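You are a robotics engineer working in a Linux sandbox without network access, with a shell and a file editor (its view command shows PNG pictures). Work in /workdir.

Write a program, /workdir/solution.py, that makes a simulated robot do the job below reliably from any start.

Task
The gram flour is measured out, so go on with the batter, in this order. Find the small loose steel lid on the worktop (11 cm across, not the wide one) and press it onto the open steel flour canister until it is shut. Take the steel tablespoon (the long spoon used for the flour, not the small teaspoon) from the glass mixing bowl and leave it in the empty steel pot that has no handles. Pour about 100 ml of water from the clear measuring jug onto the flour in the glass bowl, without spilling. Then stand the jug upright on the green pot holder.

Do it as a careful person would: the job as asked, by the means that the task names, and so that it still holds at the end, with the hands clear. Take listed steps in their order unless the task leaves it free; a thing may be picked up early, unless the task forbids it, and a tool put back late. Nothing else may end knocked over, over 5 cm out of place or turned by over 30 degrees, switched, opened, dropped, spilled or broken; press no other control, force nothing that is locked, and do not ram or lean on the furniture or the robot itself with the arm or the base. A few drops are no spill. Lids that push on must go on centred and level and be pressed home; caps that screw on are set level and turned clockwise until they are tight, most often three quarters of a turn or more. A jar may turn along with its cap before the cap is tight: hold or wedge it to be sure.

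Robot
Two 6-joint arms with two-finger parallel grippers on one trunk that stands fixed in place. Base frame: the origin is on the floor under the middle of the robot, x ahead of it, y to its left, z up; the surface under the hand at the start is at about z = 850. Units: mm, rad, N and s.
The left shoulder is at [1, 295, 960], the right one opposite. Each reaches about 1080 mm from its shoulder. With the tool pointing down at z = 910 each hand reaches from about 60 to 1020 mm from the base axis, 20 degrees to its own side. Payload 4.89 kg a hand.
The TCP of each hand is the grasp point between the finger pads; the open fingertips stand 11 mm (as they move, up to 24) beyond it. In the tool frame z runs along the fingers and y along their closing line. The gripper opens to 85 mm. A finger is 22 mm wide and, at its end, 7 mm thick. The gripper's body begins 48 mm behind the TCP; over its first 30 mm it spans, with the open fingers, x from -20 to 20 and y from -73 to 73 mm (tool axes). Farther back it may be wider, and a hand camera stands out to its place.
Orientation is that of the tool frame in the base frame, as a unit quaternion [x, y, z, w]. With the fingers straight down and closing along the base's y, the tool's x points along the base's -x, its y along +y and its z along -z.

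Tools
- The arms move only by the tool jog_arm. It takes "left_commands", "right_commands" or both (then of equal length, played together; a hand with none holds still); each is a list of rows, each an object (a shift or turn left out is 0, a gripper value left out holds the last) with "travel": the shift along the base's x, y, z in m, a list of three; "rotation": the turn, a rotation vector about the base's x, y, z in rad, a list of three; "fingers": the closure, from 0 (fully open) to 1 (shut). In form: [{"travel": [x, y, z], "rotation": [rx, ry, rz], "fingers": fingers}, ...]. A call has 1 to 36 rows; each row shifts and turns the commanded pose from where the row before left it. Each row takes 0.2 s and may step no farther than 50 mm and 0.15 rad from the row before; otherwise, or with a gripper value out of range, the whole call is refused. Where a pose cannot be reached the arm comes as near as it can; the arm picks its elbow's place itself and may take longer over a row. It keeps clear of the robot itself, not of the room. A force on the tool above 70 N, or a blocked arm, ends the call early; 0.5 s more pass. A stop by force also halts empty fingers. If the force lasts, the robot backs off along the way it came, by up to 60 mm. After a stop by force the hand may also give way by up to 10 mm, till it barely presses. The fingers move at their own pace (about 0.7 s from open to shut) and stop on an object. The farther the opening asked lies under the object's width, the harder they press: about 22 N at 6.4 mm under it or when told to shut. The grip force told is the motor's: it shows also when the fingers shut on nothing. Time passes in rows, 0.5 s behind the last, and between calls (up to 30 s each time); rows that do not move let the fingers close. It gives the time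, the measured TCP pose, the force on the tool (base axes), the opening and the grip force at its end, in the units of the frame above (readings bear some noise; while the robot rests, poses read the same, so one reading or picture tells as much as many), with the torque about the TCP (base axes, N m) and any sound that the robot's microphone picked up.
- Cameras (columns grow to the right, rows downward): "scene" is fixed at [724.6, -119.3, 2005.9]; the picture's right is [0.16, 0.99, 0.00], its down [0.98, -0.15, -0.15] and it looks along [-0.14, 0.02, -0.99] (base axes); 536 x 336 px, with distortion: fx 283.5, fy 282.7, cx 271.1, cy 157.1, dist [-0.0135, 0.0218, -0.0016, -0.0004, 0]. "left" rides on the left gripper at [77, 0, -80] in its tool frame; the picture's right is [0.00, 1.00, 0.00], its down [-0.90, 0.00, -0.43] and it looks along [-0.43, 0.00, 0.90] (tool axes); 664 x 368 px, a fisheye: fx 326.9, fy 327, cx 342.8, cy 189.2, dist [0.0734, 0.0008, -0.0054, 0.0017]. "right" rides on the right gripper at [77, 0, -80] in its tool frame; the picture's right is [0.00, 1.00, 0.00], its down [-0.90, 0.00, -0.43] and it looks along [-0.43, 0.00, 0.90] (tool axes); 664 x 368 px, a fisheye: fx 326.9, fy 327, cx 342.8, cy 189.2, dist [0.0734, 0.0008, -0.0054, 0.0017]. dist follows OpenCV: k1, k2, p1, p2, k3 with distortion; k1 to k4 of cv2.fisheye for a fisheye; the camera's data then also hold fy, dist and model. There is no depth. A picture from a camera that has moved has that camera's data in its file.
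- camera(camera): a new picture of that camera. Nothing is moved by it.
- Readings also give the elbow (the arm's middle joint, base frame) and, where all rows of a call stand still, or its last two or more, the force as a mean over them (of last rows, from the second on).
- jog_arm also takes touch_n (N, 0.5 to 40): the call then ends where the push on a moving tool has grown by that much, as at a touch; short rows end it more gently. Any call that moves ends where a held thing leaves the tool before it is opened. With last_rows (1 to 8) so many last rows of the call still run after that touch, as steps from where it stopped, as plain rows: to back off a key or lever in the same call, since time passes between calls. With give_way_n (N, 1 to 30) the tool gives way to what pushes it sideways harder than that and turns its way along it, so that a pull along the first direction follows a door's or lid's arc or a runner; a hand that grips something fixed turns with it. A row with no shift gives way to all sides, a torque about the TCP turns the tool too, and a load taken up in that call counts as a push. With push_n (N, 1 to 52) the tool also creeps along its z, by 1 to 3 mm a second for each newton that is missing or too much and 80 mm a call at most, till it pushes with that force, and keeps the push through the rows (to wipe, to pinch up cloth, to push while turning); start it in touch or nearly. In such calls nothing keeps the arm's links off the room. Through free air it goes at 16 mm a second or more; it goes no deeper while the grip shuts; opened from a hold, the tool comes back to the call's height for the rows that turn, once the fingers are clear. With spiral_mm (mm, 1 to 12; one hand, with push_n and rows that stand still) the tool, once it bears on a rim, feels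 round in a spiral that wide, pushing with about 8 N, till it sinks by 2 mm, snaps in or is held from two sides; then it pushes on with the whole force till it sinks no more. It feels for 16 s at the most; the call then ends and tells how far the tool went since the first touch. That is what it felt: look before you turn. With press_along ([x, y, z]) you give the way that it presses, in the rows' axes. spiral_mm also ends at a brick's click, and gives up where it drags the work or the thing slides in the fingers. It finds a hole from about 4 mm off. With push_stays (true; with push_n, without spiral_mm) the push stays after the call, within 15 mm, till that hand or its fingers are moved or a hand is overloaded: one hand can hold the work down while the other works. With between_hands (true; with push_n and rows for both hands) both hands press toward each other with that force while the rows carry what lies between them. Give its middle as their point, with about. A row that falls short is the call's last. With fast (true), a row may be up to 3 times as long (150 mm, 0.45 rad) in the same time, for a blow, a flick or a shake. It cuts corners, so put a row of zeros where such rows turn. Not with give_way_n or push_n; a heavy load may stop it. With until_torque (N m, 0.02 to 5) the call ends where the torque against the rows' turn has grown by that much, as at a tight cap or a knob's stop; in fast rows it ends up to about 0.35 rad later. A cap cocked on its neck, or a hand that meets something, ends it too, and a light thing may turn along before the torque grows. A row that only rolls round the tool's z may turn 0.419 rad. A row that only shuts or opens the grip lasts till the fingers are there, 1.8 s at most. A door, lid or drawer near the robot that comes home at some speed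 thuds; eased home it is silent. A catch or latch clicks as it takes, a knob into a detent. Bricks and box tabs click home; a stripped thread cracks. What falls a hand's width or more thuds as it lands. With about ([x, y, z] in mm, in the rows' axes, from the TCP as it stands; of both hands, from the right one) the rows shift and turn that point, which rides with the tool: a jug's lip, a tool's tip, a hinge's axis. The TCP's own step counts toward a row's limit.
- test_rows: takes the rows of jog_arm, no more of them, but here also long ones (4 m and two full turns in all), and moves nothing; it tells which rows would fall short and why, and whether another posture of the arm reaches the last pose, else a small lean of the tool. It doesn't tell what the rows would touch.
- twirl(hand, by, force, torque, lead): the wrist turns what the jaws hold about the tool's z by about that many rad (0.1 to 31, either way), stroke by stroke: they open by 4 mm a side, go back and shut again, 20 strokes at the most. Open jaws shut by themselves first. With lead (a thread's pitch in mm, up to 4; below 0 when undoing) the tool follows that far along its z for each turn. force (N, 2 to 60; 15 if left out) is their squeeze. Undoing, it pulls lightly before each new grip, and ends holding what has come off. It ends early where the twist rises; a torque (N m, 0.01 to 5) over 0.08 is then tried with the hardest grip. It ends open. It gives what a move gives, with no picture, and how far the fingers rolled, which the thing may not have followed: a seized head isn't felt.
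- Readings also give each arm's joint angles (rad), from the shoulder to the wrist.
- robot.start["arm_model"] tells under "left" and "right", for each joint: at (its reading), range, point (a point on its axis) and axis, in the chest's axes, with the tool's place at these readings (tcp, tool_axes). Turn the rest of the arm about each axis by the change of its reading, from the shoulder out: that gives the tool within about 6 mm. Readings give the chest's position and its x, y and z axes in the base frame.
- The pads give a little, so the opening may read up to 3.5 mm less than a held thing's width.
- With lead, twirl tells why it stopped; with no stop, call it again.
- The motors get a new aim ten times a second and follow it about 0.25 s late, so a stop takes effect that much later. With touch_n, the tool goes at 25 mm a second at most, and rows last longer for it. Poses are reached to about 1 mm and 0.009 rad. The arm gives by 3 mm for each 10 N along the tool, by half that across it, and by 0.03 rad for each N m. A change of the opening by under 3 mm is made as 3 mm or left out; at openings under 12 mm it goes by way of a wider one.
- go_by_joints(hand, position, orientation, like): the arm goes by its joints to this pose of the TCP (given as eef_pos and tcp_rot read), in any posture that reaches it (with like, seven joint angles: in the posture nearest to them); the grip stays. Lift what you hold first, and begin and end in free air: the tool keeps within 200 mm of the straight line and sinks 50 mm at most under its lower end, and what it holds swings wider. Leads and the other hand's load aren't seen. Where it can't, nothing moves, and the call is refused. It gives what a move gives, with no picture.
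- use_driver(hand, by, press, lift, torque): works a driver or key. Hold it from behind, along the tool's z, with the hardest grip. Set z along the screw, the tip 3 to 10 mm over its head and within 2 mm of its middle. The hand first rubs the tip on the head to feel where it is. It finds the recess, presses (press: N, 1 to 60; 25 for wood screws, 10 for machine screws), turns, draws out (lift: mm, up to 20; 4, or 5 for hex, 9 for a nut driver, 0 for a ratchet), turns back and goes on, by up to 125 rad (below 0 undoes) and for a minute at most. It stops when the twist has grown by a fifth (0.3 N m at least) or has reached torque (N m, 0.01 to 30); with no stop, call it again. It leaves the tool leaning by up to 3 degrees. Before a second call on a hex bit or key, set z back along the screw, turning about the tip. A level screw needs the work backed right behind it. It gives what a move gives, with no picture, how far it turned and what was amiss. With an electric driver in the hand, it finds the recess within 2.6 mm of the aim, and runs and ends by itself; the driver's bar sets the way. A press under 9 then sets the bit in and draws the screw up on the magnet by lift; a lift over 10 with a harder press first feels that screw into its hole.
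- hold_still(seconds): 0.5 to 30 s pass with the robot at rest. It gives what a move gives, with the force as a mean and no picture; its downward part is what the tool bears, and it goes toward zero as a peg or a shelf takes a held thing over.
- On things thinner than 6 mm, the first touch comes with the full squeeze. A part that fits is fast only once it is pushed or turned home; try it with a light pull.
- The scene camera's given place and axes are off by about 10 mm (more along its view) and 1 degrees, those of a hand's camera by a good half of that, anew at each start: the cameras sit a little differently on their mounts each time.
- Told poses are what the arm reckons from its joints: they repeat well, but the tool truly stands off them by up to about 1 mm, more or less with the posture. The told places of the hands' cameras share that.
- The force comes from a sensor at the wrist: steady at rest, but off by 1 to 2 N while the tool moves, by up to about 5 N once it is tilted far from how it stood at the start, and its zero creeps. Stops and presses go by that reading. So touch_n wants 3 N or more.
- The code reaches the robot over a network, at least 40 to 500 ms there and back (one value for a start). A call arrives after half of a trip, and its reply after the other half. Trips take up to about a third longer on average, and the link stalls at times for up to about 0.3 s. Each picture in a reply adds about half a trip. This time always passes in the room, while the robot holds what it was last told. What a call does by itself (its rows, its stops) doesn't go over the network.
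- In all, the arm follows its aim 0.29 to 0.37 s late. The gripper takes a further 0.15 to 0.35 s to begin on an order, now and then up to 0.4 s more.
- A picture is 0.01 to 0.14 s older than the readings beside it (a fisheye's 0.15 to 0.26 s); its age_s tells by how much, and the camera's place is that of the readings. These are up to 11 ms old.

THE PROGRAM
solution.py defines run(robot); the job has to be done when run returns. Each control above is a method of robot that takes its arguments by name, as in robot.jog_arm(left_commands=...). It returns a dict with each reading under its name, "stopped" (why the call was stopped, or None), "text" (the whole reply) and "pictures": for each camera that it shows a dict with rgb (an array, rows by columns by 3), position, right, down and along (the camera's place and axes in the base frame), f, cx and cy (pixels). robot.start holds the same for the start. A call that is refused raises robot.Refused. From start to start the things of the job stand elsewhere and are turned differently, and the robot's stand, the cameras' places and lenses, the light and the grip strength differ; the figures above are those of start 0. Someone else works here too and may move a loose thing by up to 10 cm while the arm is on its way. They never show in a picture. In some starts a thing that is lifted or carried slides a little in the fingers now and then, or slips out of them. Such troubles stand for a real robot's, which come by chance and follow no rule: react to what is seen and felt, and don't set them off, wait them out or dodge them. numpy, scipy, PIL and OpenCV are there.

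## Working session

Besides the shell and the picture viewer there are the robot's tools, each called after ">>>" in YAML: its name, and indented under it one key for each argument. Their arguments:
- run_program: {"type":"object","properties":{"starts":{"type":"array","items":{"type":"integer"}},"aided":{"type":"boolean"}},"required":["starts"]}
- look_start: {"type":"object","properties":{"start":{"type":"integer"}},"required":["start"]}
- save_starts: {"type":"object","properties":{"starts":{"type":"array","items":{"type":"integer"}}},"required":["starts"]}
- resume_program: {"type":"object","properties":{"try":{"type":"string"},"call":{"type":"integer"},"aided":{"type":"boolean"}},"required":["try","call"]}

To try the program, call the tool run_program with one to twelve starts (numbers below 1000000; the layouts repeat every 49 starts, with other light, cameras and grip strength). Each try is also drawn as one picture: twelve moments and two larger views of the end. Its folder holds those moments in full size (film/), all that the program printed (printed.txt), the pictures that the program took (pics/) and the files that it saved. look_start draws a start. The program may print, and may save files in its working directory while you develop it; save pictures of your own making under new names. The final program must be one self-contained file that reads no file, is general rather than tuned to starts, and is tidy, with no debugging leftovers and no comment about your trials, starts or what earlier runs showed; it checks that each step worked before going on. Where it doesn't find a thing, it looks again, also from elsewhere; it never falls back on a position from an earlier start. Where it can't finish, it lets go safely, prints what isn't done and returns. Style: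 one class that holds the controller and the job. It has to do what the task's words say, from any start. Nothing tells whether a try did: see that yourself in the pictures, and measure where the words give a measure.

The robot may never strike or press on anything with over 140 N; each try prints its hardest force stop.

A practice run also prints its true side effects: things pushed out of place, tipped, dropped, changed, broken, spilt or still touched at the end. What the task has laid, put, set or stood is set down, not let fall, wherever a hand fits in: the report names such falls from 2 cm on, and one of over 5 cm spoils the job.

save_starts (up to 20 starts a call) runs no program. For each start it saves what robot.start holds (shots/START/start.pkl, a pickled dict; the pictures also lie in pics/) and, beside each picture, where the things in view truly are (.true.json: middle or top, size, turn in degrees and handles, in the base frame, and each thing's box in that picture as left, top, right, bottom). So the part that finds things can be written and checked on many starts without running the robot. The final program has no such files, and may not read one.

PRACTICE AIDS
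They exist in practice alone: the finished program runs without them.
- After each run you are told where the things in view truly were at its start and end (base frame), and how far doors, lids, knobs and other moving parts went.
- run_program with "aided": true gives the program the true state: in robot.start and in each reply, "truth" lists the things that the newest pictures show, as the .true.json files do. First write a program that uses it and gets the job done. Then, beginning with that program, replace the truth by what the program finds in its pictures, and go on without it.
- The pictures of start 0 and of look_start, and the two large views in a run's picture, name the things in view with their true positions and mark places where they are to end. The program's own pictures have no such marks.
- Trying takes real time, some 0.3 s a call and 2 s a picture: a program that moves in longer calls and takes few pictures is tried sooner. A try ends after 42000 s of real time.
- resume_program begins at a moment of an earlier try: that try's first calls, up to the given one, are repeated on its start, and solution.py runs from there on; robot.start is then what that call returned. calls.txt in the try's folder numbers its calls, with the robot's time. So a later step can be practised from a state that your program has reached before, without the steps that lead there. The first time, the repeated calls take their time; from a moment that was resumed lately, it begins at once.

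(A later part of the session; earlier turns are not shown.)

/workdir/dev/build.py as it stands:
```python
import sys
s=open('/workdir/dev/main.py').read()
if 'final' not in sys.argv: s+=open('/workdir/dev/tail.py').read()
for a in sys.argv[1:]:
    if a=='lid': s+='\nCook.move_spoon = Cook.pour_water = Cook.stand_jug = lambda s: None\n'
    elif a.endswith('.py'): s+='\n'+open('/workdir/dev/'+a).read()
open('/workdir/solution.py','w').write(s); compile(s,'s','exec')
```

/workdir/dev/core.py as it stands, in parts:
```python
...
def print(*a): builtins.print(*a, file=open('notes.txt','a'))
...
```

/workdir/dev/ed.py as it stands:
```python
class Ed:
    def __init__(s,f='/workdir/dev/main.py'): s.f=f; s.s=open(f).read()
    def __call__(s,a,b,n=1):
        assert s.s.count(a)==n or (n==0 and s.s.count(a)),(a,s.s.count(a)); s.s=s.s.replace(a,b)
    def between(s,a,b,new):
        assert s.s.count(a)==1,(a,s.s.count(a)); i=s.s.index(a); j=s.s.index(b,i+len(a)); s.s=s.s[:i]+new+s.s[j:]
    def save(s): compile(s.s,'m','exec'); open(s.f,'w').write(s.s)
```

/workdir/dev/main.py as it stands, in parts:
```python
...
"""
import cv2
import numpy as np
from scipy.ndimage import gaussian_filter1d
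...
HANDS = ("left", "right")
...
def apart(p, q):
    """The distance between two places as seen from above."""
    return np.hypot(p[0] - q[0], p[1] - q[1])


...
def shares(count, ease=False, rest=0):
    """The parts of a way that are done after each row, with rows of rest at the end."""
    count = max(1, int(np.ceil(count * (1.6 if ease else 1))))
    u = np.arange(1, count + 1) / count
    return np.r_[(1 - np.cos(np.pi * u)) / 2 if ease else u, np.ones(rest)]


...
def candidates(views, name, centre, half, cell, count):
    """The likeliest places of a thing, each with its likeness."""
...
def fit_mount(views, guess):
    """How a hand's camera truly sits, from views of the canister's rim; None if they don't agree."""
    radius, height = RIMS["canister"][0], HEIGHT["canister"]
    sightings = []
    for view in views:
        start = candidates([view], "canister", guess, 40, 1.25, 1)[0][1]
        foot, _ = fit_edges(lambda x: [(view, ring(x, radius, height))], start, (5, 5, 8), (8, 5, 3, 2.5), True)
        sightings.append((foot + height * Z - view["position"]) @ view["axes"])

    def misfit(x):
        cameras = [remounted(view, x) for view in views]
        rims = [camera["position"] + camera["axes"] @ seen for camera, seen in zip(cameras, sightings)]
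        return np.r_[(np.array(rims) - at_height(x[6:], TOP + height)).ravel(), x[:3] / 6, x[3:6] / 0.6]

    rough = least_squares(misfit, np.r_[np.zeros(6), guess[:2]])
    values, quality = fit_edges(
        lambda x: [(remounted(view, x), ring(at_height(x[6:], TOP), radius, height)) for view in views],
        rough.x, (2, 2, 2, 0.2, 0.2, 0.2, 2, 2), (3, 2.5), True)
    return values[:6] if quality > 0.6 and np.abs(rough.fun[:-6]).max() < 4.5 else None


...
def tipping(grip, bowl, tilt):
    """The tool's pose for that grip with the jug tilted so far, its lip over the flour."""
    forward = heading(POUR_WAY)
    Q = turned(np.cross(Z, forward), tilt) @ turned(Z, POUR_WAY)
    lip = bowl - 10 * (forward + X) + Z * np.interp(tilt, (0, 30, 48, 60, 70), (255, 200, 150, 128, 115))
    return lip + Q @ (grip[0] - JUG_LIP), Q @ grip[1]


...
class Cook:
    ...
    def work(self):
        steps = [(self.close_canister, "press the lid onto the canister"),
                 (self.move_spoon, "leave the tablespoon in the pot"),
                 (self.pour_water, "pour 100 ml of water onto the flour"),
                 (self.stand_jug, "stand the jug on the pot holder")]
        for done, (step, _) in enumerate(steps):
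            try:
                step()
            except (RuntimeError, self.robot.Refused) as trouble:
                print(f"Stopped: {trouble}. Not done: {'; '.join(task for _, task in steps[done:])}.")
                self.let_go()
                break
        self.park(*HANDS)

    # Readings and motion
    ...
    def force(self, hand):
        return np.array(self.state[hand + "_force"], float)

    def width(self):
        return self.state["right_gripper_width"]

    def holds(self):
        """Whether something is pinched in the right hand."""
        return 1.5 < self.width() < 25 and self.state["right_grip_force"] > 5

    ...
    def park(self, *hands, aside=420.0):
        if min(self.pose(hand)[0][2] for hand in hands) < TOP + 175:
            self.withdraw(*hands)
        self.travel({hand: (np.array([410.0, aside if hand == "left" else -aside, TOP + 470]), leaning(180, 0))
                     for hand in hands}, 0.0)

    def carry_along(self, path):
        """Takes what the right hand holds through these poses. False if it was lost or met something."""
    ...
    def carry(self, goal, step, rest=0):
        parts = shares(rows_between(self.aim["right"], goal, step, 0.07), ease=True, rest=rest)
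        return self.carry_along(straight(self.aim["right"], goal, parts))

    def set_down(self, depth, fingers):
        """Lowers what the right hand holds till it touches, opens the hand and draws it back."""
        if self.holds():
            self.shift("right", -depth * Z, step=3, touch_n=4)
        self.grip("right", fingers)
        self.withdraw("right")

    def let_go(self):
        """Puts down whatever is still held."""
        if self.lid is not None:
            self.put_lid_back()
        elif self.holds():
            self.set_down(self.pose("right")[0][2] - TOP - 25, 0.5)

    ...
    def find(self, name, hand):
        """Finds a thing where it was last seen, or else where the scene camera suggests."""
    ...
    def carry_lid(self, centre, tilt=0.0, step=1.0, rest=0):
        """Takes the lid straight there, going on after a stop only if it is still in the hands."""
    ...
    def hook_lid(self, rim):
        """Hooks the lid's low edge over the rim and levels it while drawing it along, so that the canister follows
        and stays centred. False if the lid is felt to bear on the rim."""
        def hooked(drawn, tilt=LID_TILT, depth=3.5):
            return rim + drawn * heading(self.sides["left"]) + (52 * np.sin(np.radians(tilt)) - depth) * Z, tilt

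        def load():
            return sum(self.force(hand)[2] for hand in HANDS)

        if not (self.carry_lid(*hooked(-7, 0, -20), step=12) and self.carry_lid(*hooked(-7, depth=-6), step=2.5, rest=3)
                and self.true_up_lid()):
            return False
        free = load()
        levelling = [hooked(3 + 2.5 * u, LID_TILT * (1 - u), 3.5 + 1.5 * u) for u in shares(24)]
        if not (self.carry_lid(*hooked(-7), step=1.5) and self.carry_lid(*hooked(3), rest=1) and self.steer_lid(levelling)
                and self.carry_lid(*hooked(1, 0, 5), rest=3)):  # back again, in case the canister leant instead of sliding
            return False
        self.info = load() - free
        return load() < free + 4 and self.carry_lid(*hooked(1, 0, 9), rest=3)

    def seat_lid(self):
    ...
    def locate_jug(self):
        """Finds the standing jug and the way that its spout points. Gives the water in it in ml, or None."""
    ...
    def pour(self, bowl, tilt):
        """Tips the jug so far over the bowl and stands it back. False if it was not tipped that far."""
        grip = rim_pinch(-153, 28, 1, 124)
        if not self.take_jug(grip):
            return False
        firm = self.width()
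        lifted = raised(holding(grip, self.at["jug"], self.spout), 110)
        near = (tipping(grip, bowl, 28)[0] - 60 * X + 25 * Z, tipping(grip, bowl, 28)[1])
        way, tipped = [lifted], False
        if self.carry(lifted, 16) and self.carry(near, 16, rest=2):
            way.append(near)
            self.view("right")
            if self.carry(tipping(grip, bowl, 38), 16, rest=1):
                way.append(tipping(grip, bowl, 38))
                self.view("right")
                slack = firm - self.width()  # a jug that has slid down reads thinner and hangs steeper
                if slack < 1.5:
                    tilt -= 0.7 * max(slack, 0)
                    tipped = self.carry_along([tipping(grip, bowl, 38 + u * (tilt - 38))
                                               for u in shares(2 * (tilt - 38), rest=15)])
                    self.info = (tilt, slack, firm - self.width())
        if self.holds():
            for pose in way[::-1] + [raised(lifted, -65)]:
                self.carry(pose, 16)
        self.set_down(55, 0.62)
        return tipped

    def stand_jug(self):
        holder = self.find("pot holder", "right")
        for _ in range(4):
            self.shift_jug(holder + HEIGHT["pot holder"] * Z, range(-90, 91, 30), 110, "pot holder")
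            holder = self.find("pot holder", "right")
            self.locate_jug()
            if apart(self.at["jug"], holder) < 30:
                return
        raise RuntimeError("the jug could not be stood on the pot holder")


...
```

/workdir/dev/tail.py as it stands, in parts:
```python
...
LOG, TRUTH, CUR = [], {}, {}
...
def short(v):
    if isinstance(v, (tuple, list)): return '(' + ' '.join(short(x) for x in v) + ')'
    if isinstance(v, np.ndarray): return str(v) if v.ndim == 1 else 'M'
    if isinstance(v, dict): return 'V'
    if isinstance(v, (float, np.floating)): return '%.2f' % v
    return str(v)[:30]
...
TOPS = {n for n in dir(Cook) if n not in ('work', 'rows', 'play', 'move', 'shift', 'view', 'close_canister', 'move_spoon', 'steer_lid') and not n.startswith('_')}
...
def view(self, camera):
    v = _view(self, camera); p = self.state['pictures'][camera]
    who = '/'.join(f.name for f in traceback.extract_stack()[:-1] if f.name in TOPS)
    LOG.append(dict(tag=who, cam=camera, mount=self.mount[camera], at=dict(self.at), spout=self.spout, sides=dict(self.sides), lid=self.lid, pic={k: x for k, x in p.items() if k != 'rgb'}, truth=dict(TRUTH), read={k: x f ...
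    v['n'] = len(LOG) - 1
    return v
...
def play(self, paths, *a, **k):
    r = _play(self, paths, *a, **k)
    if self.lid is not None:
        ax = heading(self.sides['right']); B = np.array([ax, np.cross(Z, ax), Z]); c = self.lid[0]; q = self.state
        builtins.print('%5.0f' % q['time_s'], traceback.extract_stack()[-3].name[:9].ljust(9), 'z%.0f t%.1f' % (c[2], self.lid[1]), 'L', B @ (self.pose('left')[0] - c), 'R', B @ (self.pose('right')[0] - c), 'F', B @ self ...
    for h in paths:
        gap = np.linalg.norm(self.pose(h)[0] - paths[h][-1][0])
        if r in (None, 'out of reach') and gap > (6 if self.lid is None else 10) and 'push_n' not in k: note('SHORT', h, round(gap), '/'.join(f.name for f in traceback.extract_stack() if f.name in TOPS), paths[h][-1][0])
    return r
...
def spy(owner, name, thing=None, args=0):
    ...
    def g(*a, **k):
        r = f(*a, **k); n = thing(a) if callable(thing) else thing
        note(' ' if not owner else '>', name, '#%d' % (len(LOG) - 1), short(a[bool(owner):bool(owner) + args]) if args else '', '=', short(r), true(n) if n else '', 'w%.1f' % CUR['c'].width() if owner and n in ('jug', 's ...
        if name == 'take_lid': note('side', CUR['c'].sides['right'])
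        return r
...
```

View /workdir/viz/a.png

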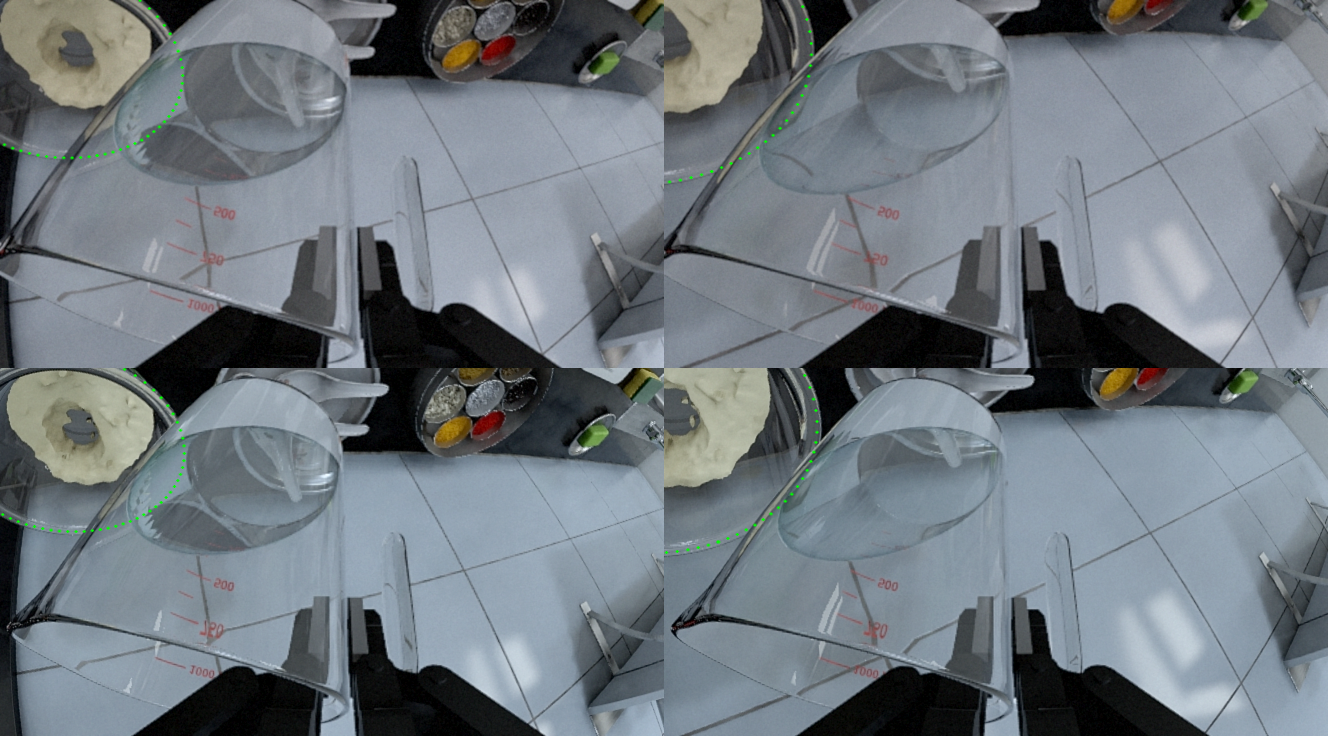

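```bash
cd /workdir/dev; python3 - <<'E'
from ed import Ed
rep=Ed()
rep('''np.r_[np.zeros(6), guess[:2]])''','''np.r_[np.zeros(6), guess[:2]], loss="soft_l1")''')
rep('''quality > 0.6 and np.abs(rough.fun[:-6]).max() < 4.5 else''','''quality > 0.65 else''')
rep('''        self.info = load() - free
        return load() < free + 4 and self.carry_lid(*hooked(1, 0, 9), rest=3)
''','''        if load() > free + 4:
            return False
        return any(self.carry_lid(*hooked(1, 0, depth), rest=3) and load() > free + 3 for depth in (14, 15.5, 17))
''')
rep('''and stays centred. False if the lid is felt to bear on the rim."""''','''and stays centred. True if it then goes down freely till it is felt on its seat."""''')
rep.between('''        way, tipped = [lifted], False''','''        if self.holds():
            for pose in way''','''        way, tipped = [lifted], False
        if self.carry(lifted, 16) and self.carry(near, 16, rest=2):
            way.append(near)
            score, seen = candidates([self.view("right")], "bowl", bowl, 120, 1.25, 1)[0]
            if score > 1.1 and apart(seen, bowl) < 22 and self.carry(tipping(grip, bowl, 38), 16, rest=1):
                way.append(tipping(grip, bowl, 38))
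                slack = firm - self.width()  # a jug that has slid down reads thinner and hangs steeper
                if slack < 1.5:
                    tilt -= 0.7 * max(slack, 0)
                    tipped = self.carry_along([tipping(grip, bowl, 38 + u * (tilt - 38))
                                               for u in shares(2 * (tilt - 38), rest=15)])
''')
rep('''            holder = self.find("pot holder", "right")
            self.locate_jug()
            if apart(self.at["jug"], holder) < 30:
                return
''','''            holder = self.find("pot holder", "right")
            if apart(self.find("jug", "right"), holder) < 30:
                return
            self.locate_jug()
''')
rep('''                self.let_go()
                break
        self.park(*HANDS)
''','''                with suppress(self.robot.Refused):
                    self.let_go()
                break
        with suppress(self.robot.Refused):
            self.park(*HANDS)
''')
rep('''import cv2
''','''from contextlib import suppress

import cv2
''')
rep.save()
s=open('tail.py').read()
s=s.replace("short(getattr(CUR['c'], 'info', '')) if name == 'pour' else ''","''")
s=s.replace("if not r and gap > (6 if self.lid is None else 10)","XX").replace("(6 if self.lid is None else 10)","(8 if self.lid is None else 14)")
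s=s.replace("    for h in paths:\n        gap","    if self.lid is None and self.holds(): builtins.print('%5.0f' % self.state['time_s'], '/'.join(f.name for f in traceback.extract_stack() if f.name in TOPS)[-40:], self.pose('right')[0], 'w', self.width(), 'F', self.force('right'), 'T', self.state['right_wrist_torque'], file=open('held.txt', 'a'))\n    for h in paths:\n        gap")
open('tail.py','w').write(s)
E
python3 build.py; cat > rep.sh <<'E'
#!/bin/bash
# condensed report of a run
for d in $(ls -d /workdir/runs/$1_start* | sort -t t -k3 -n); do echo "== ${d##*/}: $(head -1 $d/printed.txt | cut -c1-120)"; grep -E "STOP|SHORT|MOVED|> (take_lid|hook_lid|seat_lid|take_spoon|lay_spoon|take_jug|pour) .*= (False|None)|= None|survey" $d/notes.txt | grep -vE "press_lid|shift_jug #|survey #0|MOVED gram" | sed -e 's/stopped in row//' -e 's/the held thing left the tool/LEFT/' | cut -c1-140 | head -${2:-12}; echo "   ml:" $(grep water_in $d/notes.txt | awk '{print int($5)}') "| tilt" $(grep "> pour " $d/notes.txt | sed 's/.*\] \([0-9.]*\)) = \(.\).*/\1\2/') "| jugs" $(grep -c "> shift_jug" $d/notes.txt); done
E
chmod +x rep.sh
```

```text
(no output)
```

>>> run_program:
  starts: [5,17,2,6,14,32,34,36,37,39,41,42]
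  aided: true

```text
start 5: the program ran to its end; ended at 547 s after 242 calls; force stops 0; side effects: none; picture: runs/029_start5/film.png
truly, at the start (base frame, mm): gram flour canister middle [480.0, 103.0, 912.0], turned 162.0 degrees; steel tablespoon middle [918.0, -117.0, 905.0], turned -152.0 degrees; small steel pot middle [480.0, -60.0, 894.0], turned -90.0 degrees; measuring jug middle [765.0, -265.0, 922.0], turned -125.0 degrees; glass mixing bowl middle [952.0, -81.0, 890.0], turned -90.0 degrees; pot holder middle [470.0, -255.0, 856.0], turned -84.0 degrees; gram flour canister lid middle [490.0, 310.0, 859.0], turned -90.0 degrees; ladle middle [650.0, -50.0, 894.0], turned -86.0 degrees
truly, at the end (base frame, mm): gram flour canister middle [480.0, 106.0, 912.0], turned 158.0 degrees; steel tablespoon middle [456.0, -78.0, 905.0], turned -153.0 degrees; small steel pot middle [479.0, -60.0, 894.0], turned -89.0 degrees; measuring jug middle [461.0, -247.0, 933.0], turned 78.0 degrees; glass mixing bowl middle [952.0, -81.0, 890.0], turned -90.0 degrees; pot holder middle [470.0, -256.0, 856.0], turned -84.0 degrees
truly, parts that move: kitchen scale tare button slides from 0 (shut) to 2 (open) mm: -0 at the start, -0 to -0 on the way, -0 at the end; big burner knob turns from 0 (shut) to 170 (open) degrees: 0 at the start, 0 to 0 on the way, 0 at the end
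Poured about 99 ml.

start 17: the program ran to its end; ended at 416 s after 220 calls; force stops 0; side effects: none; picture: runs/029_start17/film.png
truly, at the start (base frame, mm): gram flour canister middle [442.0, 104.0, 912.0], turned -158.0 degrees; steel tablespoon middle [868.0, -117.0, 905.0], turned -152.0 degrees; small steel pot middle [386.0, -76.0, 894.0], turned -7.0 degrees; measuring jug middle [715.0, -265.0, 922.0], turned -125.0 degrees; glass mixing bowl middle [902.0, -81.0, 890.0], turned -90.0 degrees; pot holder middle [406.0, -317.0, 856.0], turned 28.0 degrees; gram flour canister lid middle [440.0, 310.0, 859.0], turned -90.0 degrees; chopped onion bowl middle [700.0, 150.0, 868.0], turned -90.0 degrees; spice box lid middle [645.0, 360.0, 857.0], turned -90.0 degrees; chopped green chilli bowl middle [695.0, 55.0, 868.0], turned -90.0 degrees; teaspoon middle [450.0, 500.0, 857.0], turned -90.0 degrees; ladle middle [600.0, -50.0, 894.0], turned -86.0 degrees; coriander powder cup middle [822.0, 313.0, 868.0], turned -90.0 degrees; kitchen scale tare button middle [582.0, 550.0, 869.0], slid to -0.0 (shut 0.0, open 2.0); cumin seed cup middle [803.0, 374.0, 868.0], turned -90.0 degrees; chopped coriander bowl middle [705.0, -40.0, 868.0], turned -90.0 degrees
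truly, at the end (base frame, mm): gram flour canister middle [441.0, 106.0, 912.0], turned -158.0 degrees; steel tablespoon middle [368.0, -98.0, 904.0], turned -130.0 degrees; small steel pot middle [386.0, -76.0, 894.0], turned -7.0 degrees; measuring jug middle [412.0, -315.0, 933.0], turned 82.0 degrees; glass mixing bowl middle [902.0, -81.0, 890.0], turned -90.0 degrees; pot holder middle [407.0, -317.0, 856.0], turned 28.0 degrees
truly, parts that move: kitchen scale tare button slides from 0 (shut) to 2 (open) mm: -0 at the start, -0 to -0 on the way, -0 at the end; big burner knob turns from 0 (shut) to 170 (open) degrees: 0 at the start, 0 to 0 on the way, 0 at the end; pot cupboard drawer slides from 0 (shut) to 575 (open) mm: 0 at the start, 0 to 0 on the way, 0 at the end
Poured about 97 ml.

start 2: the program ran to its end; ended at 486 s after 220 calls; force stops 0; side effects: none; picture: runs/029_start2/film.png
truly, at the start (base frame, mm): gram flour canister middle [502.0, 66.0, 912.0], turned -92.0 degrees; steel tablespoon middle [918.0, -167.0, 905.0], turned -152.0 degrees; small steel pot middle [442.0, -174.0, 894.0], turned 176.0 degrees; measuring jug middle [765.0, -315.0, 922.0], turned -125.0 degrees; glass mixing bowl middle [952.0, -131.0, 890.0], turned -90.0 degrees; pot holder middle [464.0, -391.0, 856.0], turned -81.0 degrees; ladle middle [650.0, -100.0, 894.0], turned -86.0 degrees; gram flour canister lid middle [490.0, 260.0, 859.0], turned -90.0 degrees
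truly, at the end (base frame, mm): gram flour canister middle [502.0, 66.0, 912.0], turned -90.0 degrees; steel tablespoon middle [419.0, -194.0, 905.0], turned -154.0 degrees; small steel pot middle [442.0, -174.0, 894.0], turned 176.0 degrees; measuring jug middle [458.0, -382.0, 933.0], turned 70.0 degrees; glass mixing bowl middle [952.0, -131.0, 890.0], turned -90.0 degrees; pot holder middle [464.0, -391.0, 856.0], turned -81.0 degrees
truly, parts that move: kitchen scale tare button slides from 0 (shut) to 2 (open) mm: -0 at the start, -0 to -0 on the way, -0 at the end; big burner knob turns from 0 (shut) to 170 (open) degrees: 0 at the start, 0 to 0 on the way, 0 at the end; pot cupboard drawer slides from 0 (shut) to 575 (open) mm: 0 at the start, 0 to 0 on the way, 0 at the end
Poured about 107 ml.

start 6: the program ran to its end; ended at 458 s after 233 calls; force stops 0; side effects: none; picture: runs/029_start6/film.png
truly, at the start (base frame, mm): gram flour canister middle [422.0, 172.0, 912.0], turned 6.0 degrees; steel tablespoon middle [868.0, -117.0, 905.0], turned -152.0 degrees; small steel pot middle [420.0, -103.0, 894.0], turned -176.0 degrees; measuring jug middle [821.0, -301.0, 922.0], turned -14.0 degrees; glass mixing bowl middle [902.0, -81.0, 890.0], turned -90.0 degrees; pot holder middle [378.0, -385.0, 856.0], turned 137.0 degrees; steel kadai pan middle [745.0, -590.0, 1036.0], turned -65.0 degrees; ladle middle [600.0, -50.0, 894.0], turned -86.0 degrees; big burner knob middle [556.0, -590.0, 906.0], turned to 0.0 degrees (shut 0.0, open 170.0); big burner pan support middle [745.0, -590.0, 964.0], turned -90.0 degrees; skimmer middle [931.0, -470.0, 1237.0], turned -175.0 degrees; gram flour canister lid middle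 [440.0, 310.0, 859.0], turned -90.0 degrees; chopped coriander bowl middle [705.0, -40.0, 868.0], turned -90.0 degrees; turner middle [930.0, -570.0, 1246.0], turned 180.0 degrees
truly, at the end (base frame, mm): gram flour canister middle [419.0, 172.0, 912.0], turned 6.0 degrees; steel tablespoon middle [398.0, -122.0, 904.0], turned -141.0 degrees; small steel pot middle [420.0, -103.0, 894.0], turned -175.0 degrees; measuring jug middle [390.0, -363.0, 933.0], turned 80.0 degrees; glass mixing bowl middle [902.0, -81.0, 890.0], turned -90.0 degrees; pot holder middle [377.0, -385.0, 856.0], turned 137.0 degrees; gram flour canister lid middle [419.0, 172.0, 970.0], turned -89.0 degrees
truly, parts that move: big burner knob turns from 0 (shut) to 170 (open) degrees: 0 at the start, 0 to 0 on the way, 0 at the end; kitchen scale tare button slides from 0 (shut) to 2 (open) mm: -0 at the start, -0 to -0 on the way, -0 at the end; top brown cabinet drawer slides from 0 (shut) to 575 (open) mm: 0 at the start, 0 to 0 on the way, 0 at the end; pot cupboard drawer slides from 0 (shut) to 575 (open) mm: 0 at the start, 0 to 0 on the way, 0 at the end
Poured about 94 ml.

start 14: the program ran to its end; ended at 449 s after 221 calls; force stops 0; side effects: none; picture: runs/029_start14/film.png
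truly, at the start (base frame, mm): gram flour canister middle [455.0, 128.0, 912.0], turned -100.0 degrees; steel tablespoon middle [968.0, -117.0, 905.0], turned -152.0 degrees; small steel pot middle [530.0, -60.0, 894.0], turned -90.0 degrees; measuring jug middle [815.0, -265.0, 922.0], turned -125.0 degrees; glass mixing bowl middle [1002.0, -81.0, 890.0], turned -90.0 degrees; pot holder middle [486.0, -289.0, 856.0], turned 123.0 degrees; gram flour canister lid middle [540.0, 310.0, 859.0], turned -90.0 degrees; ladle middle [700.0, -50.0, 894.0], turned -86.0 degrees
truly, at the end (base frame, mm): gram flour canister middle [451.0, 130.0, 912.0], turned -98.0 degrees; steel tablespoon middle [507.0, -78.0, 904.0], turned -142.0 degrees; small steel pot middle [530.0, -60.0, 894.0], turned -90.0 degrees; measuring jug middle [499.0, -268.0, 933.0], turned 83.0 degrees; glass mixing bowl middle [1002.0, -81.0, 890.0], turned -90.0 degrees; pot holder middle [485.0, -289.0, 856.0], turned 123.0 degrees
truly, parts that move: kitchen scale tare button slides from 0 (shut) to 2 (open) mm: -0 at the start, -0 to -0 on the way, -0 at the end; top brown cabinet drawer slides from 0 (shut) to 575 (open) mm: 0 at the start, 0 to 0 on the way, 0 at the end; big burner knob turns from 0 (shut) to 170 (open) degrees: 0 at the start, 0 to 0 on the way, 0 at the end; pot cupboard drawer slides from 0 (shut) to 575 (open) mm: 0 at the start, 0 to 0 on the way, 0 at the end
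Poured about 97 ml.

start 32: the program ran to its end; ended at 496 s after 260 calls; force stops 0; side effects: none; picture: runs/029_start32/film.png
truly, at the start (base frame, mm): gram flour canister middle [423.0, 98.0, 912.0], turned 170.0 degrees; steel tablespoon middle [918.0, -167.0, 905.0], turned -152.0 degrees; small steel pot middle [460.0, -90.0, 894.0], turned 168.0 degrees; measuring jug middle [739.0, -347.0, 922.0], turned -178.0 degrees; glass mixing bowl middle [952.0, -131.0, 890.0], turned -90.0 degrees; pot holder middle [437.0, -365.0, 856.0], turned -128.0 degrees; gram flour canister lid middle [490.0, 260.0, 859.0], turned -90.0 degrees; ladle middle [650.0, -100.0, 894.0], turned -86.0 degrees; chopped onion bowl middle [750.0, 100.0, 868.0], turned -90.0 degrees; chopped green chilli bowl middle [745.0, 5.0, 868.0], turned -90.0 degrees
truly, at the end (base frame, mm): gram flour canister middle [419.0, 102.0, 912.0], turned 168.0 degrees; steel tablespoon middle [437.0, -108.0, 904.0], turned -139.0 degrees; small steel pot middle [460.0, -90.0, 894.0], turned 168.0 degrees; measuring jug middle [431.0, -342.0, 933.0], turned 84.0 degrees; glass mixing bowl middle [952.0, -131.0, 890.0], turned -90.0 degrees; pot holder middle [437.0, -366.0, 856.0], turned -128.0 degrees
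truly, parts that move: kitchen scale tare button slides from 0 (shut) to 2 (open) mm: -0 at the start, -0 to -0 on the way, -0 at the end; top brown cabinet drawer slides from 0 (shut) to 575 (open) mm: 0 at the start, 0 to 0 on the way, 0 at the end; big burner knob turns from 0 (shut) to 170 (open) degrees: 0 at the start, 0 to 0 on the way, 0 at the end; pot cupboard drawer slides from 0 (shut) to 575 (open) mm: 0 at the start, 0 to 0 on the way, 0 at the end
Poured about 88 ml.

start 34: the program ran to its end; ended at 415 s after 220 calls; force stops 0; side effects: none; picture: runs/029_start34/film.png
truly, at the start (base frame, mm): gram flour canister middle [406.0, 104.0, 912.0], turned 77.0 degrees; steel tablespoon middle [868.0, -117.0, 905.0], turned -152.0 degrees; small steel pot middle [420.0, -113.0, 894.0], turned 30.0 degrees; measuring jug middle [715.0, -265.0, 922.0], turned -125.0 degrees; glass mixing bowl middle [902.0, -81.0, 890.0], turned -90.0 degrees; pot holder middle [414.0, -378.0, 856.0], turned 168.0 degrees; gram flour canister lid middle [440.0, 310.0, 859.0], turned -90.0 degrees; chopped onion bowl middle [700.0, 150.0, 868.0], turned -90.0 degrees; chopped green chilli bowl middle [695.0, 55.0, 868.0], turned -90.0 degrees; spice box lid middle [645.0, 360.0, 857.0], turned -90.0 degrees; chopped coriander bowl middle [705.0, -40.0, 868.0], turned -90.0 degrees; ladle middle [600.0, -50.0, 894.0], turned -86.0 degrees; coriander powder cup middle [822.0, 313.0, 868.0], turned -90.0 degrees; teaspoon middle [450.0, 500.0, 857.0], turned -90.0 degrees; cumin seed cup middle [803.0, 374.0, 868.0], turned -90.0 degrees
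truly, at the end (base frame, mm): gram flour canister middle [404.0, 104.0, 912.0], turned 77.0 degrees; steel tablespoon middle [399.0, -132.0, 904.0], turned -140.0 degrees; small steel pot middle [420.0, -113.0, 894.0], turned 31.0 degrees; measuring jug middle [418.0, -353.0, 933.0], turned 82.0 degrees; glass mixing bowl middle [902.0, -81.0, 890.0], turned -90.0 degrees; pot holder middle [413.0, -378.0, 856.0], turned 168.0 degrees
truly, parts that move: kitchen scale tare button slides from 0 (shut) to 2 (open) mm: -0 at the start, -0 to -0 on the way, -0 at the end; big burner knob turns from 0 (shut) to 170 (open) degrees: 0 at the start, 0 to 0 on the way, 0 at the end; pot cupboard drawer slides from 0 (shut) to 575 (open) mm: 0 at the start, 0 to 0 on the way, 0 at the end
Poured about 111 ml.

start 36: the program ran to its end; ended at 437 s after 270 calls; force stops 0; side effects: spilled 16 ml or g; soup spoon was pushed out of place; water jug was dropped, not set down; something was spilt; picture: runs/029_start36/film.png
truly, at the start (base frame, mm): gram flour canister middle [435.0, 208.0, 912.0], turned 36.0 degrees; steel tablespoon middle [968.0, -67.0, 905.0], turned -152.0 degrees; small steel pot middle [469.0, -33.0, 894.0], turned 103.0 degrees; measuring jug middle [834.0, -247.0, 922.0], turned -179.0 degrees; glass mixing bowl middle [1002.0, -31.0, 890.0], turned -90.0 degrees; pot holder middle [564.0, -300.0, 856.0], turned 121.0 degrees; gram flour canister lid middle [540.0, 360.0, 859.0], turned -90.0 degrees; spice box lid middle [745.0, 410.0, 857.0], turned -90.0 degrees; teaspoon middle [550.0, 550.0, 857.0], turned -90.0 degrees; chopped onion bowl middle [800.0, 200.0, 868.0], turned -90.0 degrees
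truly, at the end (base frame, mm): gram flour canister middle [430.0, 219.0, 912.0], turned 40.0 degrees; steel tablespoon middle [448.0, -59.0, 905.0], turned -152.0 degrees; small steel pot middle [469.0, -33.0, 894.0], turned 103.0 degrees; measuring jug middle [867.0, 166.0, 932.0], turned 97.0 degrees; glass mixing bowl middle [1006.0, -28.0, 890.0], turned -95.0 degrees; pot holder middle [564.0, -300.0, 856.0], turned 121.0 degrees; gram flour canister lid middle [430.0, 219.0, 970.0], turned -92.0 degrees
truly, parts that move: kitchen scale tare button slides from 0 (shut) to 2 (open) mm: -0 at the start, -0 to -0 on the way, -0 at the end; top brown cabinet drawer slides from 0 (shut) to 575 (open) mm: 0 at the start, 0 to 0 on the way, 0 at the end; big burner knob turns from 0 (shut) to 170 (open) degrees: 0 at the start, 0 to 0 on the way, 0 at the end; pot cupboard drawer slides from 0 (shut) to 575 (open) mm: 0 at the start, 0 to 0 on the way, 0 at the end
Stopped: the jug was not seen clearly. Not done: pour 100 ml of water onto the flour; stand the jug on the pot holder.

start 37: the program ran to its end; ended at 534 s after 305 calls; force stops 0; side effects: none; picture: runs/029_start37/film.png
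truly, at the start (base frame, mm): gram flour canister middle [465.0, 151.0, 912.0], turned 120.0 degrees; steel tablespoon middle [918.0, -117.0, 905.0], turned -152.0 degrees; small steel pot middle [427.0, -40.0, 894.0], turned 64.0 degrees; measuring jug middle [720.0, -306.0, 922.0], turned -9.0 degrees; glass mixing bowl middle [952.0, -81.0, 890.0], turned -90.0 degrees; pot holder middle [417.0, -328.0, 856.0], turned 14.0 degrees; ladle middle [650.0, -50.0, 894.0], turned -86.0 degrees; big burner knob middle [606.0, -590.0, 906.0], turned to 0.0 degrees (shut 0.0, open 170.0); gram flour canister lid middle [490.0, 310.0, 859.0], turned -90.0 degrees
truly, at the end (base frame, mm): gram flour canister middle [463.0, 152.0, 912.0], turned 119.0 degrees; steel tablespoon middle [408.0, -61.0, 904.0], turned -129.0 degrees; small steel pot middle [427.0, -40.0, 894.0], turned 64.0 degrees; measuring jug middle [421.0, -327.0, 933.0], turned 83.0 degrees; glass mixing bowl middle [952.0, -81.0, 890.0], turned -90.0 degrees; pot holder middle [418.0, -328.0, 856.0], turned 14.0 degrees; gram flour canister lid middle [463.0, 152.0, 970.0], turned -89.0 degrees
truly, parts that move: big burner knob turns from 0 (shut) to 170 (open) degrees: 0 at the start, 0 to 0 on the way, 0 at the end; kitchen scale tare button slides from 0 (shut) to 2 (open) mm: -0 at the start, -0 to -0 on the way, -0 at the end; top brown cabinet drawer slides from 0 (shut) to 575 (open) mm: 0 at the start, 0 to 0 on the way, 0 at the end; pot cupboard drawer slides from 0 (shut) to 575 (open) mm: 0 at the start, 0 to 0 on the way, 0 at the end
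Poured about 105 ml.

start 39: the program ran to its end; ended at 433 s after 228 calls; force stops 0; side effects: none; picture: runs/029_start39/film.png
truly, at the start (base frame, mm): gram flour canister middle [617.0, 224.0, 912.0], turned 88.0 degrees; steel tablespoon middle [918.0, -67.0, 905.0], turned -152.0 degrees; small steel pot middle [418.0, 20.0, 894.0], turned -82.0 degrees; measuring jug middle [765.0, -215.0, 922.0], turned -125.0 degrees; glass mixing bowl middle [952.0, -31.0, 890.0], turned -90.0 degrees; pot holder middle [426.0, -264.0, 856.0], turned -159.0 degrees; ladle middle [650.0, 0.0, 894.0], turned -86.0 degrees; gram flour canister lid middle [490.0, 360.0, 859.0], turned -90.0 degrees
truly, at the end (base frame, mm): gram flour canister middle [617.0, 225.0, 912.0], turned 91.0 degrees; steel tablespoon middle [398.0, 0.0, 904.0], turned -130.0 degrees; small steel pot middle [418.0, 20.0, 894.0], turned -82.0 degrees; measuring jug middle [423.0, -239.0, 933.0], turned 81.0 degrees; glass mixing bowl middle [952.0, -31.0, 890.0], turned -90.0 degrees; pot holder middle [426.0, -264.0, 856.0], turned -158.0 degrees; gram flour canister lid middle [617.0, 225.0, 970.0], turned -92.0 degrees
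truly, parts that move: kitchen scale tare button slides from 0 (shut) to 2 (open) mm: -0 at the start, -0 to -0 on the way, -0 at the end; big burner knob turns from 0 (shut) to 170 (open) degrees: 0 at the start, 0 to 0 on the way, 0 at the end; pot cupboard drawer slides from 0 (shut) to 575 (open) mm: 0 at the start, 0 to 0 on the way, 0 at the end
Poured about 102 ml.

start 41: the program ran to its end; ended at 438 s after 221 calls; force stops 0; side effects: none; picture: runs/029_start41/film.png
truly, at the start (base frame, mm): gram flour canister middle [418.0, 153.0, 912.0], turned 8.0 degrees; steel tablespoon middle [918.0, -67.0, 905.0], turned -152.0 degrees; small steel pot middle [419.0, -40.0, 894.0], turned -162.0 degrees; measuring jug middle [752.0, -263.0, 922.0], turned -9.0 degrees; glass mixing bowl middle [952.0, -31.0, 890.0], turned -90.0 degrees; pot holder middle [453.0, -308.0, 856.0], turned -168.0 degrees; ladle middle [650.0, 0.0, 894.0], turned -86.0 degrees; gram flour canister lid middle [490.0, 360.0, 859.0], turned -90.0 degrees; chopped onion bowl middle [750.0, 200.0, 868.0], turned -90.0 degrees; chopped green chilli bowl middle [745.0, 105.0, 868.0], turned -90.0 degrees; chopped coriander bowl middle [755.0, 10.0, 868.0], turned -90.0 degrees; spice box lid middle [695.0, 410.0, 857.0], turned -90.0 degrees; big burner knob middle [606.0, -540.0, 906.0], turned to 0.0 degrees (shut 0.0, open 170.0)
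truly, at the end (base frame, mm): gram flour canister middle [416.0, 154.0, 912.0], turned 8.0 degrees; steel tablespoon middle [399.0, -61.0, 904.0], turned -130.0 degrees; small steel pot middle [419.0, -40.0, 894.0], turned -162.0 degrees; measuring jug middle [451.0, -282.0, 933.0], turned 85.0 degrees; glass mixing bowl middle [952.0, -31.0, 890.0], turned -90.0 degrees; pot holder middle [453.0, -308.0, 856.0], turned -168.0 degrees; gram flour canister lid middle [416.0, 154.0, 970.0], turned -90.0 degrees
truly, parts that move: big burner knob turns from 0 (shut) to 170 (open) degrees: 0 at the start, 0 to 0 on the way, 0 at the end; kitchen scale tare button slides from 0 (shut) to 2 (open) mm: -0 at the start, -0 to -0 on the way, -0 at the end; top brown cabinet drawer slides from 0 (shut) to 575 (open) mm: 0 at the start, 0 to 0 on the way, 0 at the end; pot cupboard drawer slides from 0 (shut) to 575 (open) mm: 0 at the start, 0 to 0 on the way, 0 at the end
Poured about 97 ml.

start 42: the program ran to its end; ended at 474 s after 221 calls; force stops 0; side effects: none; picture: runs/029_start42/film.png
truly, at the start (base frame, mm): gram flour canister middle [465.0, 163.0, 912.0], turned 1.0 degrees; steel tablespoon middle [968.0, -117.0, 905.0], turned -152.0 degrees; small steel pot middle [525.0, -89.0, 894.0], turned -92.0 degrees; measuring jug middle [829.0, -288.0, 922.0], turned -92.0 degrees; glass mixing bowl middle [1002.0, -81.0, 890.0], turned -90.0 degrees; pot holder middle [493.0, -346.0, 856.0], turned 42.0 degrees; ladle middle [700.0, -50.0, 894.0], turned -86.0 degrees; gram flour canister lid middle [540.0, 310.0, 859.0], turned -90.0 degrees
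truly, at the end (base frame, mm): gram flour canister middle [462.0, 164.0, 912.0], turned 0.0 degrees; steel tablespoon middle [502.0, -106.0, 904.0], turned -142.0 degrees; small steel pot middle [525.0, -89.0, 894.0], turned -92.0 degrees; measuring jug middle [503.0, -342.0, 933.0], turned 82.0 degrees; glass mixing bowl middle [1002.0, -81.0, 890.0], turned -90.0 degrees; pot holder middle [493.0, -346.0, 856.0], turned 42.0 degrees; gram flour canister lid middle [462.0, 164.0, 970.0], turned -92.0 degrees
truly, parts that move: kitchen scale tare button slides from 0 (shut) to 2 (open) mm: -0 at the start, -0 to -0 on the way, -0 at the end; top brown cabinet drawer slides from 0 (shut) to 575 (open) mm: 0 at the start, 0 to 0 on the way, 0 at the end; big burner knob turns from 0 (shut) to 170 (open) degrees: 0 at the start, 0 to 0 on the way, 0 at the end; pot cupboard drawer slides from 0 (shut) to 575 (open) mm: 0 at the start, 0 to 0 on the way, 0 at the end
Poured about 95 ml.
```

```bash
cd /workdir; dev/rep.sh 029
```

```text
== 029_start2: Poured about 107 ml.
   ml: 439 439 333 | tilt 61.31T | jugs 2
== 029_start5: Poured about 99 ml.
   ml: 381 382 380 282 | tilt 63.98T | jugs 3
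== 029_start6: Poured about 94 ml.
   26   fit_mount #6  = None   
   ml: 357 353 263 | tilt 65.08T | jugs 2
== 029_start14: Poured about 97 ml.
   ml: 443 442 346 | tilt 61.14T | jugs 2
== 029_start17: Poured about 97 ml.
   ml: 347 347 250 | tilt 65.56T | jugs 2
== 029_start32: Poured about 88 ml.
  120 > hook_lid #24  = False T[421, 100, 982] y-90 t5  
   ml: 466 468 385 378 | tilt 60.07T 60.93T | jugs 2
== 029_start34: Poured about 111 ml.
   ml: 339 338 228 | tilt 65.91T | jugs 2
== 029_start36: Stopped: the jug was not seen clearly. Not done: pour 100 ml of water onto the flour; stand the jug on the pot holder.
  117 > hook_lid #24  = False T[431, 212, 984] y-91 t1  
  145 > hook_lid #28  = False T[430, 218, 983] y-91 t1  
  339 MOVED glass mixing bowl [1003.0, -31.0, 890.0] [1006.0, -28.0, 890.0]
  348 SHORT right 12 pour_water/pour/carry/carry_along [ 986.5   92.2 1087.2]
  349 SHORT right 10 pour_water/pour/carry/carry_along [ 986.5   92.2 1087.2]
  349 MOVED used soup spoon [1029.0, 133.0, 869.0] [1017.0, 114.0, 869.0]
  349 STOP pour_water/pour/carry/carry_along  7 (right hand): LEFT; t z 1319.6 1121.6 w0.0
  351 MOVED chopped onion bowl [800.0, 200.0, 868.0] [797.0, 202.0, 868.0]
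  363 > pour #64 ([1000.7  -30.6  850. ] 61.18) = False T[867, 166, 932] y97 t14 w31.9 
  370   spot #67 (jug) = None T[867, 166, 932] y97 t14  
  371   spot #68 (jug) = None T[867, 166, 932] y97 t14  
  376   spot #70 (jug) = None T[867, 166, 932] y97 t14  
   ml: 442 442 | tilt 61.18F | jugs 1
== 029_start37: Poured about 105 ml.
   99 > seat_lid #24  = False T[463, 150, 1085] y-91 t1  
  167 > take_lid #36  = False T[488, 309, 868] y-90 t1  
   ml: 362 359 257 | tilt 64.86T | jugs 2
== 029_start39: Poured about 102 ml.
  243   water_in_jug #48  = None   
   ml: 0 430 428 328 | tilt 61.74T | jugs 2
== 029_start41: Poured about 97 ml.
   ml: 396 394 299 | tilt 63.32T | jugs 2
== 029_start42: Poured about 95 ml.
   ml: 367 365 273 | tilt 64.62T | jugs 2
```

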